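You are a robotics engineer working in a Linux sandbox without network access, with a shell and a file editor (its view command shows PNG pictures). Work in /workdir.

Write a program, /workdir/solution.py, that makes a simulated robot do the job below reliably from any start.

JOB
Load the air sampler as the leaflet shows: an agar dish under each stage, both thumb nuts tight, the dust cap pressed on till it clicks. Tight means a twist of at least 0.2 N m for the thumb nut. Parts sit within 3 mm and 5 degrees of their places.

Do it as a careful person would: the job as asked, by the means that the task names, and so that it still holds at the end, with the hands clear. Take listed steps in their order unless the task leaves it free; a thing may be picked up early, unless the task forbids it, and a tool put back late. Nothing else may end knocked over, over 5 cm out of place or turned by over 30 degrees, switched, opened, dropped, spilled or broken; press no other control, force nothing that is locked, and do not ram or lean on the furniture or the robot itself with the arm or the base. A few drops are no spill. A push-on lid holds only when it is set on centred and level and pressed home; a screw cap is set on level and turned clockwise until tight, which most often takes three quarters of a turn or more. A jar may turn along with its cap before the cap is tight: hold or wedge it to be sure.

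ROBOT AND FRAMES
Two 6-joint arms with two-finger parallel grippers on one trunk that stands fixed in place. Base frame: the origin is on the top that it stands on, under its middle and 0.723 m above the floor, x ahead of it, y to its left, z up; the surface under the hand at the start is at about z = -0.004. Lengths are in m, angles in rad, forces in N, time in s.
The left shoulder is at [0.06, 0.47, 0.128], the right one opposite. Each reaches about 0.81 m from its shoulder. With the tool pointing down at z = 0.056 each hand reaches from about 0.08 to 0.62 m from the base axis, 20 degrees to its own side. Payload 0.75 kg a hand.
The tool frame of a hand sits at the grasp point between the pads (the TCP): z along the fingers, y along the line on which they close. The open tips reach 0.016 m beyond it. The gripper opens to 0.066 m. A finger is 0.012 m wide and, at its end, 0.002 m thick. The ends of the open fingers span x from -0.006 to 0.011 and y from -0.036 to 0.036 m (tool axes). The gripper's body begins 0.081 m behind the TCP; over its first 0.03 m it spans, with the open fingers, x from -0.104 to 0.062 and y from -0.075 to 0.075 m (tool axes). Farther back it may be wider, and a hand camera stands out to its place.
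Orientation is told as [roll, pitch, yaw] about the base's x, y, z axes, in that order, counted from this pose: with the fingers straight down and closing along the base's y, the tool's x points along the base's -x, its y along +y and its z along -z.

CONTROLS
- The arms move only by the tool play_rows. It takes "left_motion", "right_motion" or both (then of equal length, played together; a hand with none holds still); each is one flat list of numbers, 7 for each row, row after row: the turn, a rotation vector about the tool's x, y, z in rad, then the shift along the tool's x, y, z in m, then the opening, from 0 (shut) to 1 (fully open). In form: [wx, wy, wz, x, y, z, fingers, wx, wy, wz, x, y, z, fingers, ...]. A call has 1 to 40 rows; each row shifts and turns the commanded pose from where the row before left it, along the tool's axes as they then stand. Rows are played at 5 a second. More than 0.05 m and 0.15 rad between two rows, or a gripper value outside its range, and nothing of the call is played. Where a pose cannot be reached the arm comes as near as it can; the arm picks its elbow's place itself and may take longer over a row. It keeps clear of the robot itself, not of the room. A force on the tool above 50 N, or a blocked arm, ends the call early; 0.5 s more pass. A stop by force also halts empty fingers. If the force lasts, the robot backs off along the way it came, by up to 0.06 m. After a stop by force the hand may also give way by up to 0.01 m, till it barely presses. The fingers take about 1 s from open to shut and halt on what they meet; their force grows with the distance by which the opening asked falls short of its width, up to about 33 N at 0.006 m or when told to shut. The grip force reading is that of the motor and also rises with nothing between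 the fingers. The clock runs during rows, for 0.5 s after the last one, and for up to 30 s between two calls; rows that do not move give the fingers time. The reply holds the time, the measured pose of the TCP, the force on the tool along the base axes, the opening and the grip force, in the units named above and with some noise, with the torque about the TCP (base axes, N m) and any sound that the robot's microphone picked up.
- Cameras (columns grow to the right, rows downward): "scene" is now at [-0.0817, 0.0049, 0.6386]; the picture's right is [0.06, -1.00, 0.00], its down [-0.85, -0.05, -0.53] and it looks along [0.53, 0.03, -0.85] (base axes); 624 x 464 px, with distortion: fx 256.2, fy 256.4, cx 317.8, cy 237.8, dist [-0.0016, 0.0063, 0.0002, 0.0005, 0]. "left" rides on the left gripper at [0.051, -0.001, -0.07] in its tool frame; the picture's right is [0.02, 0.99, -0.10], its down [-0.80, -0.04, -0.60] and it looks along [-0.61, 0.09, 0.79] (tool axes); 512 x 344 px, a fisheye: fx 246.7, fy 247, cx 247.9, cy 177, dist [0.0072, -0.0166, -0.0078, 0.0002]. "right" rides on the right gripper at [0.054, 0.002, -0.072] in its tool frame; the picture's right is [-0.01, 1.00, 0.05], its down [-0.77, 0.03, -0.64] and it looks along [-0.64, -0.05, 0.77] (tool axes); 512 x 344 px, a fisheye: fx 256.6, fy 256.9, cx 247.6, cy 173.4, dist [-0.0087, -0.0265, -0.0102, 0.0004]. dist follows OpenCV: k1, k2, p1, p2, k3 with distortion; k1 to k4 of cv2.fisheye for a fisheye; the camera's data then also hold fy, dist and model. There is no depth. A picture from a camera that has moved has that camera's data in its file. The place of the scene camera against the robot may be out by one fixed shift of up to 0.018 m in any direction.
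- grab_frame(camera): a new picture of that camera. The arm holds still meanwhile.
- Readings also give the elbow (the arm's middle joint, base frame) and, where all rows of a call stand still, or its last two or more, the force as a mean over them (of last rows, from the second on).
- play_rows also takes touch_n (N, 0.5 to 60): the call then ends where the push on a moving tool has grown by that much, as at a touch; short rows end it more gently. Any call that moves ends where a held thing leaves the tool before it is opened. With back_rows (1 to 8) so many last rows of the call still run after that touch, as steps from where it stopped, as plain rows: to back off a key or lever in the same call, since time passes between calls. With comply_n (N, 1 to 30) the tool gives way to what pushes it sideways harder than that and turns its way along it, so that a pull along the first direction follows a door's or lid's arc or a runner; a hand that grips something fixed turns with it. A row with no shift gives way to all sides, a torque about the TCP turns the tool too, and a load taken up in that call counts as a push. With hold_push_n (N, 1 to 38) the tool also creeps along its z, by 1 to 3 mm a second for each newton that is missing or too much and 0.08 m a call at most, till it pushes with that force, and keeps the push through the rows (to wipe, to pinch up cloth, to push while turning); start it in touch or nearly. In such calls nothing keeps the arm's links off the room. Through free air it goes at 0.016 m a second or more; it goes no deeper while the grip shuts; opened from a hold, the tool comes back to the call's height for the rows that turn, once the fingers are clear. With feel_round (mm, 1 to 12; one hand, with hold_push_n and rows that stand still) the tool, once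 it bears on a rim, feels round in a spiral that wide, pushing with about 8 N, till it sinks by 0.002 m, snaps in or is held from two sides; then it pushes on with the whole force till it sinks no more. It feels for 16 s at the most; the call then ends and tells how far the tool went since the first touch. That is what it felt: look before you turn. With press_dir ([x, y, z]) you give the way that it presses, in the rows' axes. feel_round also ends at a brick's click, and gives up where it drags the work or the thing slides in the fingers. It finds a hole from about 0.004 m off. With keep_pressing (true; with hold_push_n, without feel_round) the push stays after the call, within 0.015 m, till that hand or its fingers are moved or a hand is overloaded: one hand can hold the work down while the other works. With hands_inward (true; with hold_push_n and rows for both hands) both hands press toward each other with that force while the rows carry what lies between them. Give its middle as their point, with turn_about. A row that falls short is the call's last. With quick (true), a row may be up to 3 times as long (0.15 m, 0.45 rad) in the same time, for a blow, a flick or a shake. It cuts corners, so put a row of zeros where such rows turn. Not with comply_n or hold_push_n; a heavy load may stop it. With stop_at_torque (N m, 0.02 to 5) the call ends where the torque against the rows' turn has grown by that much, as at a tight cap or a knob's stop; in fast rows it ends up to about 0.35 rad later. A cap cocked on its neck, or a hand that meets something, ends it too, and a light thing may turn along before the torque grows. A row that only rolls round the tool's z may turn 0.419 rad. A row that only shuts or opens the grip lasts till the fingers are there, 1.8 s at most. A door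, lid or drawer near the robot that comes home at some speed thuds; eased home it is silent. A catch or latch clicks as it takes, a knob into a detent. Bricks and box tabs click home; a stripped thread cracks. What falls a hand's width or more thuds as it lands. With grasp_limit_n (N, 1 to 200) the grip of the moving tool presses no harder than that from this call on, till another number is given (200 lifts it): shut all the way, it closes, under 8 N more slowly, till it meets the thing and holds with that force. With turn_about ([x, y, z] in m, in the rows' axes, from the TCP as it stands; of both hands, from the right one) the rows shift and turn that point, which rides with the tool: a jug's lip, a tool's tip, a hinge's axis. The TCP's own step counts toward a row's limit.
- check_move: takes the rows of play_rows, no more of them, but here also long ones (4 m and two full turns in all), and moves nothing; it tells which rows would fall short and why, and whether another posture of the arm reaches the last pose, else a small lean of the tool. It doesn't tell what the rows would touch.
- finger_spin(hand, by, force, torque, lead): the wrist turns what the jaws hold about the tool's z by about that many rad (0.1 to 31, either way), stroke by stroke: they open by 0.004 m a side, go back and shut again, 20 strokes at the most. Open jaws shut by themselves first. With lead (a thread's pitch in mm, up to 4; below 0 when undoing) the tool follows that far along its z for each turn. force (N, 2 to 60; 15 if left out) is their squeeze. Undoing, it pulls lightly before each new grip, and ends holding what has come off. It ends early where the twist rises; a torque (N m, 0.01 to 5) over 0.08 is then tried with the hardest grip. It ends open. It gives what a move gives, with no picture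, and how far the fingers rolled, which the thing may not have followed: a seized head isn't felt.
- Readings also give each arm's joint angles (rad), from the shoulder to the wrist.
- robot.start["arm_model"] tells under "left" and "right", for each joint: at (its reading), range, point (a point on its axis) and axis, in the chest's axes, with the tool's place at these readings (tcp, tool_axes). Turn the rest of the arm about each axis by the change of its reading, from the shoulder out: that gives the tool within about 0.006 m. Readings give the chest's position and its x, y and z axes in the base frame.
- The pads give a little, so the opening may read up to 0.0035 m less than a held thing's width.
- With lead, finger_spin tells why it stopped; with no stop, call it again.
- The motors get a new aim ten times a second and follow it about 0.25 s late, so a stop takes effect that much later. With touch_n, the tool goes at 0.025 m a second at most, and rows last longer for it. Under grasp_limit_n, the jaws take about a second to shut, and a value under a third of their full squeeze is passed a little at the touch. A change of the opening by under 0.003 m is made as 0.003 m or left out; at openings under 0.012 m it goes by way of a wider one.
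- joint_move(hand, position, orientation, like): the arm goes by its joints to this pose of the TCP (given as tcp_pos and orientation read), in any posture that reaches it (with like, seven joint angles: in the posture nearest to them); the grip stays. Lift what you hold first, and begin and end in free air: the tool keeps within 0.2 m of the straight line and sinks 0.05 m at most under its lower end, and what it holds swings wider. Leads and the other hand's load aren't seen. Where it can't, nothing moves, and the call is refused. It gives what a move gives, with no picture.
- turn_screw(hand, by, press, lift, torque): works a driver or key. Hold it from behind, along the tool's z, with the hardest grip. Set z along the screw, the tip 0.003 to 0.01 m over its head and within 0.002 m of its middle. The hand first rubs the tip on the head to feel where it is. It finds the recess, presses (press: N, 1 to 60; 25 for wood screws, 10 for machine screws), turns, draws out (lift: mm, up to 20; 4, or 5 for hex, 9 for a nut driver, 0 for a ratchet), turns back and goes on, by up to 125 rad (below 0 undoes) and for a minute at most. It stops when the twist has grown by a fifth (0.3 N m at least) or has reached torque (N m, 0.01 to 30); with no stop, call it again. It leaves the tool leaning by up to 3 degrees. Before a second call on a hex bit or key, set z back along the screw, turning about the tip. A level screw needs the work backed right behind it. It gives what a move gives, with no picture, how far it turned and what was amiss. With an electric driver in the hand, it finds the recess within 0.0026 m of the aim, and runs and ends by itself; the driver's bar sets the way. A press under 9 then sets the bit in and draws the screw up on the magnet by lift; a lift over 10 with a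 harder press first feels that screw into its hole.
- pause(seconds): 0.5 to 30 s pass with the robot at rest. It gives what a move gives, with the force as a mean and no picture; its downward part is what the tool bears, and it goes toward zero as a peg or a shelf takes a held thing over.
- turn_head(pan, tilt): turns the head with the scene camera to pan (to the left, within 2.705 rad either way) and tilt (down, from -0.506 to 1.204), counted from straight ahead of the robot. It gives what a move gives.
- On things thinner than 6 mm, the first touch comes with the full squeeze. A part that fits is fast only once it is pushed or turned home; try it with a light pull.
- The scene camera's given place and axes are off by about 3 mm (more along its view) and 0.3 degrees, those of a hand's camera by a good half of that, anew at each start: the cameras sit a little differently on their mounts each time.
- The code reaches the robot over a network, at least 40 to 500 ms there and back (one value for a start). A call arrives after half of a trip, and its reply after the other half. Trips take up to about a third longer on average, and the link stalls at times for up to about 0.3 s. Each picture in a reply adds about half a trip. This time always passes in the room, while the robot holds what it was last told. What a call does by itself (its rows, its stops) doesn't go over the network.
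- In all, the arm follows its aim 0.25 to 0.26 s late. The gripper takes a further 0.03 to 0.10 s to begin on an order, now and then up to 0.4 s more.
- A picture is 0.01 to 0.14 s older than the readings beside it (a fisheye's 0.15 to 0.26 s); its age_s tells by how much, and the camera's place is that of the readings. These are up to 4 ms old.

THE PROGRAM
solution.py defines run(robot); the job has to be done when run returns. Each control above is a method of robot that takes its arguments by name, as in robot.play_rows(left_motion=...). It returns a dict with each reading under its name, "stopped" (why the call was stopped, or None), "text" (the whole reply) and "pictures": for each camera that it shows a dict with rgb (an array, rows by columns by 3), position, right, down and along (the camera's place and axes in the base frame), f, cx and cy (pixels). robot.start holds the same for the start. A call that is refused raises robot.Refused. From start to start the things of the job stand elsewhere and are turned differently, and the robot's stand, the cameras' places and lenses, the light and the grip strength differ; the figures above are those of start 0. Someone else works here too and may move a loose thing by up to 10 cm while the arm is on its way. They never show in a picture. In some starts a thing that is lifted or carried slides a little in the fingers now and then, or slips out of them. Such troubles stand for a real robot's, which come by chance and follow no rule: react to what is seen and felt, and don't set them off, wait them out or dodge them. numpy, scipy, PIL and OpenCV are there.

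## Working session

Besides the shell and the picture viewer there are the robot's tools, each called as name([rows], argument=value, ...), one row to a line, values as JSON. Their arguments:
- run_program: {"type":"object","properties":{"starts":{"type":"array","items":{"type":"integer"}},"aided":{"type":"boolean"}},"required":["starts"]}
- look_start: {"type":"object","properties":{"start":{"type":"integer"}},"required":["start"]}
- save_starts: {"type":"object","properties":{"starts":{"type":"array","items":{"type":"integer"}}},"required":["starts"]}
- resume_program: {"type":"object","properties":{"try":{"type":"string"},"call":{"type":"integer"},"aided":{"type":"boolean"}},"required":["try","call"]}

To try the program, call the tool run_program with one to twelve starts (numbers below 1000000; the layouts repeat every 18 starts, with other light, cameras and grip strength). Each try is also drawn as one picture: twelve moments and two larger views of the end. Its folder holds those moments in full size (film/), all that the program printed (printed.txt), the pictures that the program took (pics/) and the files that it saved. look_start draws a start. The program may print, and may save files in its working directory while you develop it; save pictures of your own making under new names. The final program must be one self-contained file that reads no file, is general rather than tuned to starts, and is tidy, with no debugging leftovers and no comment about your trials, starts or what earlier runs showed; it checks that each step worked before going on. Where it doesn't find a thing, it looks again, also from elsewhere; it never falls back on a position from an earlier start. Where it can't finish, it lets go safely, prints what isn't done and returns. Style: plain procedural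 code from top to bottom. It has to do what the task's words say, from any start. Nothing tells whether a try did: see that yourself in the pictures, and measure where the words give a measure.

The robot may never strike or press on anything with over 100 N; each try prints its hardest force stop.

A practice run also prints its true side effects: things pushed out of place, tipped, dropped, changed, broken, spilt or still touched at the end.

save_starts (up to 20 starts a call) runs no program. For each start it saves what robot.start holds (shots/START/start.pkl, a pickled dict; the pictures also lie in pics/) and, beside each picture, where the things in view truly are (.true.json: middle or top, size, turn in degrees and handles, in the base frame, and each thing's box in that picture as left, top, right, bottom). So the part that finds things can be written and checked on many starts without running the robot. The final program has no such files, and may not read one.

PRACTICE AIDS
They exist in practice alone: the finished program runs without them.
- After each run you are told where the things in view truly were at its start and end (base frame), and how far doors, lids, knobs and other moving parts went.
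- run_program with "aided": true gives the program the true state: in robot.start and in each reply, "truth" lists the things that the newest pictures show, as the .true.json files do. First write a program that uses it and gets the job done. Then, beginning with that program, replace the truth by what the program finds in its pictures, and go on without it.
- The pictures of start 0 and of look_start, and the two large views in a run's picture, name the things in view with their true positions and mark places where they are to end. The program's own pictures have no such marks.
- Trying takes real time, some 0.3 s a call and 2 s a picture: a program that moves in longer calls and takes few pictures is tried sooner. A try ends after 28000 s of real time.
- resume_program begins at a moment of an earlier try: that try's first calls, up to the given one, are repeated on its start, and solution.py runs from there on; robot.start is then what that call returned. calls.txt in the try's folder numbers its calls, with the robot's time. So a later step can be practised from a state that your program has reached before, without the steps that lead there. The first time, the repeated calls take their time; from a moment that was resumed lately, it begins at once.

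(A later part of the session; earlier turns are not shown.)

View /workdir/tmp/a.jpg

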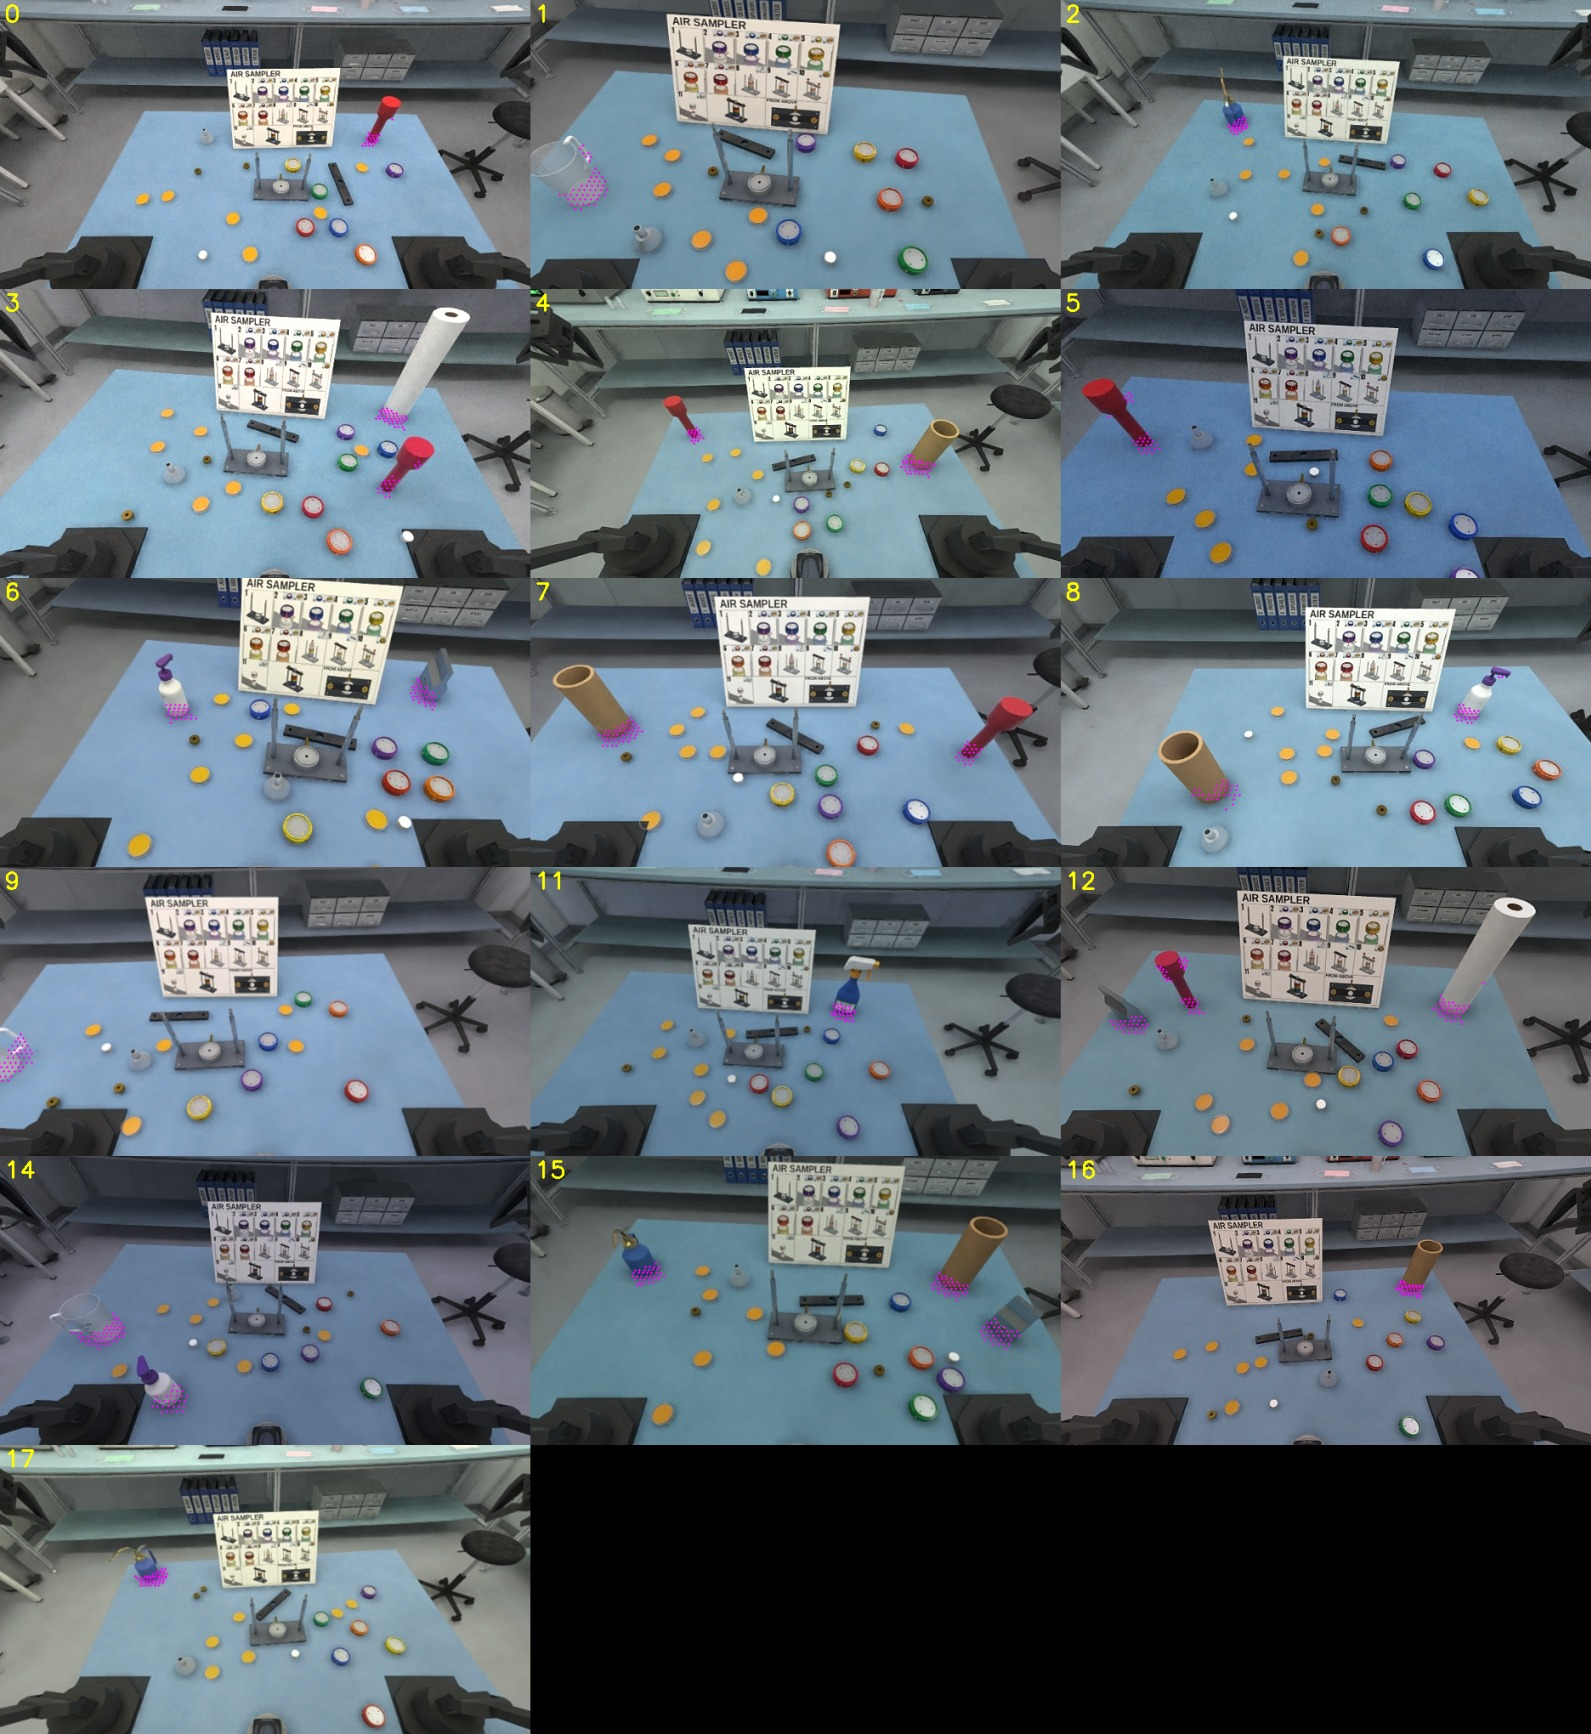

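```bash
cd /workdir && wc -l src/*.py && cat src/1_base.py
```

```text
  202 src/1_base.py
  152 src/2_filter.py
  336 src/3_vision.py
  172 src/4_find.py
  245 src/5_motion.py
  385 src/6_steps.py
 1492 total
"""Load the six-stage air sampler as its leaflet shows.

The parts are found with the head camera and then measured by fitting their outlines to the
pictures of the hand cameras. One Kalman filter holds the places of all things together with the
errors of the arms and cameras, so every picture also calibrates the arm that took it.
"""
from collections import namedtuple
from itertools import product
from types import SimpleNamespace

import cv2
import numpy as np
from numpy.linalg import inv, norm, solve
from scipy.spatial.transform import Rotation

MM = 0.001
UP = np.array([0.0, 0.0, 1.0])

# ---------------------------------------------------------------------------------------------
# What the things look like. Sizes are in mm, before the width and height factors of the day.
# ---------------------------------------------------------------------------------------------

# Ranges of hue (degrees), saturation and brightness, on scales where the table has 0.3 and 1.
PAINTS = {
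    "table": (192, 218, 0.22, 0.36, 0.72, 1.12),
    "purple": (246, 282, 0.33, 0.8, 0.45, 1.0),
    "blue": (208, 232, 0.5, 0.95, 0.5, 1.1),
    "green": (125, 168, 0.35, 0.9, 0.4, 0.95),
    "yellow": (40, 66, 0.3, 0.95, 0.6, 1.35),
    "orange": (-14, 32, 0.3, 0.95, 0.5, 1.3),
    "red": (-20, 30, 0.3, 0.95, 0.45, 1.2),
    "agar": (27, 57, 0.4, 1.0, 0.92, 1.55),
    "brass": (36, 64, 0.35, 0.9, 0.25, 1.1),
    "sieve": (-45, 415, 0.0, 0.14, 0.85, 1.45),
    "white": (-45, 415, 0.0, 0.1, 1.07, 1.7),
    "alloy": (-45, 415, 0.0, 0.13, 0.78, 1.3),
    "steel": (150, 260, 0.03, 0.2, 0.78, 1.0),
    "rod": (180, 235, 0.1, 0.32, 0.55, 0.8),
    "grey": (-20, 440, 0.0, 0.22, 0.5, 0.68),
    "black": (-20, 440, 0.0, 0.25, 0.12, 0.45),
    "hole": (-45, 415, 0.0, 0.1, 0.1, 0.5),
    "clear": (10, 30, 0.1, 0.3, 0.8, 1.2),
}
PAINT = {name: number for number, name in enumerate(PAINTS)}
STAGES = ["purple", "blue", "green", "yellow", "orange", "red"]

# A round solid has the radius a at its foot and b at its top; a square one has the half sides
# a (along x) and b (along y). Bores are given as (y, radius).
Solid = namedtuple("Solid", "paint foot top a b bores y square", defaults=((), 0.0, False))

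POST_Y = 80.0
PLATE_TOP = 11.0
HUB_TOP = 30.0
STAGE_STEP = 19.0
COLLAR = 4.8
POST_TOP = 177.5
STUD_TOP = 206.0
HOSE_BARB = np.array([[36, 0, 28], [46, 0, 26], [56, 0, 26]])
SHAPES = {
    "sampler": [Solid("grey", 0, PLATE_TOP, 45, 100, square=True),
                Solid("alloy", PLATE_TOP, HUB_TOP, 30, 30),
                Solid("alloy", HUB_TOP, HUB_TOP + COLLAR, 26.8, 26.8, [(0, 24.5)]),
                Solid("hole", HUB_TOP, HUB_TOP + 0.1, 3.5, 3.5)]
               + [Solid("rod", PLATE_TOP, POST_TOP, 6, 6, y=y) for y in (-POST_Y, POST_Y)]
               + [Solid("rod", POST_TOP, STUD_TOP - 1.5, 3.8, 3.8, y=y) for y in (-POST_Y, POST_Y)],
    "dish": [Solid("clear", 0, 13, 23.5, 23.5, [(0, 22)]), Solid("agar", 6.7, 6.8, 22, 22)],
    "cone": [Solid("steel", 0, 11, 30, 30), Solid("steel", 11, 35.3, 30, 14.5),
             Solid("steel", 35.3, 63, 9, 9), Solid("hole", 63, 63.1, 6.2, 6.2)],
    "bar": [Solid("black", 0, 12, 15.7, 95, [(-POST_Y, 4.6), (0, 10.5), (POST_Y, 4.6)], square=True)],
    "nut": [Solid("brass", 4, 14, 12.8, 12.8), Solid("brass", 0, 4, 8.5, 8.5),
            Solid("hole", 14, 14.1, 4, 4)],
    "cap": [Solid("white", 0, 15.5, 12.3, 12.3)],
}
SHAPES.update({paint: [Solid(paint, 0, STAGE_STEP, 30, 30),
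                       Solid(paint, STAGE_STEP, STAGE_STEP + COLLAR, 26.8, 26.8, [(0, 24.5)]),
                       Solid("sieve", STAGE_STEP, STAGE_STEP + 0.1, 25, 25)] for paint in STAGES})

# The outline of a finger as its camera sees it, and further corners that close its body:
# tool x, distance outward from the pad, tool z.
FINGER_OUTLINE = np.array([[-20.4, 5.3, -35.1], [-1.3, -0.1, 16.7], [8.6, 0.3, 17.8], [16.6, 20.7, -25.3]])
FINGER_ROOT = np.array([[19.5, 28, -41], [32, 75, -38], [32, 150, -100], [-40, 40, -110], [-42, 11, -94]])
FULL_OPENING = 0.066

world = SimpleNamespace()


class Setback(Exception):
    """A step did not work out and has to be tried anew."""


# ---------------------------------------------------------------------------------------------
# Poses (4 x 4 matrices) and the arms' kinematics
# ---------------------------------------------------------------------------------------------

UPPER_ARM = np.array([0.06, 0.0, 0.3])
FOREARM = 0.3
HAND = 0.1997
JOINT_LOW = np.array([-3.0, -1.75, 0.36, -3.0, 0.15, -3.05])
JOINT_HIGH = np.array([3.0, 1.2, 3.05, 3.0, 2.17, 3.05])
FINGERS_DOWN = np.diag([-1.0, 1.0, -1.0])


def about(axis, angle):
    """Rotation matrices about the x, y or z axis (0, 1, 2)."""
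    i, j = (axis + 1) % 3, (axis + 2) % 3
    turn = np.zeros(np.shape(angle) + (3, 3))
    turn[..., axis, axis] = 1
    turn[..., i, i] = turn[..., j, j] = np.cos(angle)
    turn[..., j, i] = np.sin(angle)
    turn[..., i, j] = -np.sin(angle)
    return turn


def pose(place=(0, 0, 0), turn=np.eye(3)):
    result = np.zeros(np.shape(turn)[:-2] + (4, 4))
    result[..., :3, :3], result[..., :3, 3], result[..., 3, 3] = turn, place, 1
    return result


def from_vector(vector):
    """The pose of a shift and a rotation vector."""
    return pose(vector[:3], cv2.Rodrigues(np.array(vector[3:6], float))[0])


def difference(to, since):
    """Shift and rotation vector from one pose to another, along the axes they are given in."""
    turn = Rotation.from_matrix(to[:3, :3] @ since[:3, :3].T).as_rotvec()
    return np.concatenate([to[:3, 3] - since[:3, 3], turn])


def displaced(start, vector):
    """The pose whose difference from start is the vector."""
    return pose(start[:3, 3] + vector[:3], from_vector(vector)[:3, :3] @ start[:3, :3])


def carry(frame, points):
    return np.asarray(points) @ np.swapaxes(frame[..., :3, :3], -1, -2) + frame[..., None, :3, 3]


def raised(start, height):
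    return pose(UP * height) @ start


def unit(vectors):
    return vectors / (norm(vectors, axis=-1, keepdims=True) + 1e-12)


def heading(vector):
    return np.arctan2(vector[1], vector[0])


def lean(frame):
    """The angle between a frame's z axis and the plumb line."""
    return np.arccos(np.minimum(abs(frame[..., 2, 2]), 1))


def links(arm, joints):
    """Elbow, wrist and tool pose for one or many sets of joint angles."""
    q = np.moveaxis(np.asarray(joints), -1, 0)
    upper = about(2, arm.side * q[0]) @ about(1, q[1])
    fore = upper @ about(1, q[2])
    turn = fore @ about(2, arm.side * q[3]) @ about(1, q[4]) @ about(2, arm.side * q[5])
    elbow = arm.shoulder + upper @ UPPER_ARM
    wrist = elbow + FOREARM * fore[..., 2]
    return elbow, wrist, pose(wrist + HAND * turn[..., 2], turn)


def forward(arm, joints):
    return links(arm, joints)[2]


def inverse(arm, tool):
    """The joint angles for a tool pose; a pose too far off gives a stretched elbow."""
    wrist = tool[:3, 3] - HAND * tool[:3, 2] - arm.shoulder
    upper, crook = norm(UPPER_ARM), np.arctan2(UPPER_ARM[0], UPPER_ARM[2])
    bend = np.arccos(np.clip((wrist @ wrist - upper ** 2 - FOREARM ** 2) / (2 * upper * FOREARM), -1, 1))
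    slope = (np.arctan2(norm(wrist[:2]), wrist[2])
             - np.arctan2(FOREARM * np.sin(bend), upper + FOREARM * np.cos(bend)))
    rest = (about(2, heading(wrist)) @ about(1, slope + bend)).T @ tool[:3, :3]
    return np.array([arm.side * heading(wrist), slope - crook, bend + crook,
                     arm.side * heading(rest[:, 2]), np.arccos(np.clip(rest[2, 2], -1, 1)),
                     arm.side * np.arctan2(rest[2, 1], -rest[2, 0])])


def slack(joints):
    """How far the joints are from their limits; below zero they are beyond them."""
    return np.minimum(joints - JOINT_LOW, JOINT_HIGH - joints).min()


def weight_torques(arm, joints):
    """Roughly what the arm's own weight puts on each joint, in N m."""
    elbow, wrist, tool = links(arm, joints)
    on_wrist = 0.81 * tool[:3, 2] - 0.16 * tool[:3, 0]
    on_elbow = on_wrist + 15.8 * (wrist - elbow)
    on_shoulder = on_elbow + 26.8 * (elbow - arm.shoulder)
    hinge = about(2, arm.side * joints[0])[:, 1]
    wrist_hinge = tool[:3, :3] @ about(2, -arm.side * joints[5])[:, 1]
    axes = np.array([UP, hinge, hinge, arm.side * unit(wrist - elbow), wrist_hinge, UP])
    levers = np.array([UP, on_shoulder, on_elbow, on_wrist, on_wrist, UP])
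    return levers[:, 0] * axes[:, 1] - levers[:, 1] * axes[:, 0]
```

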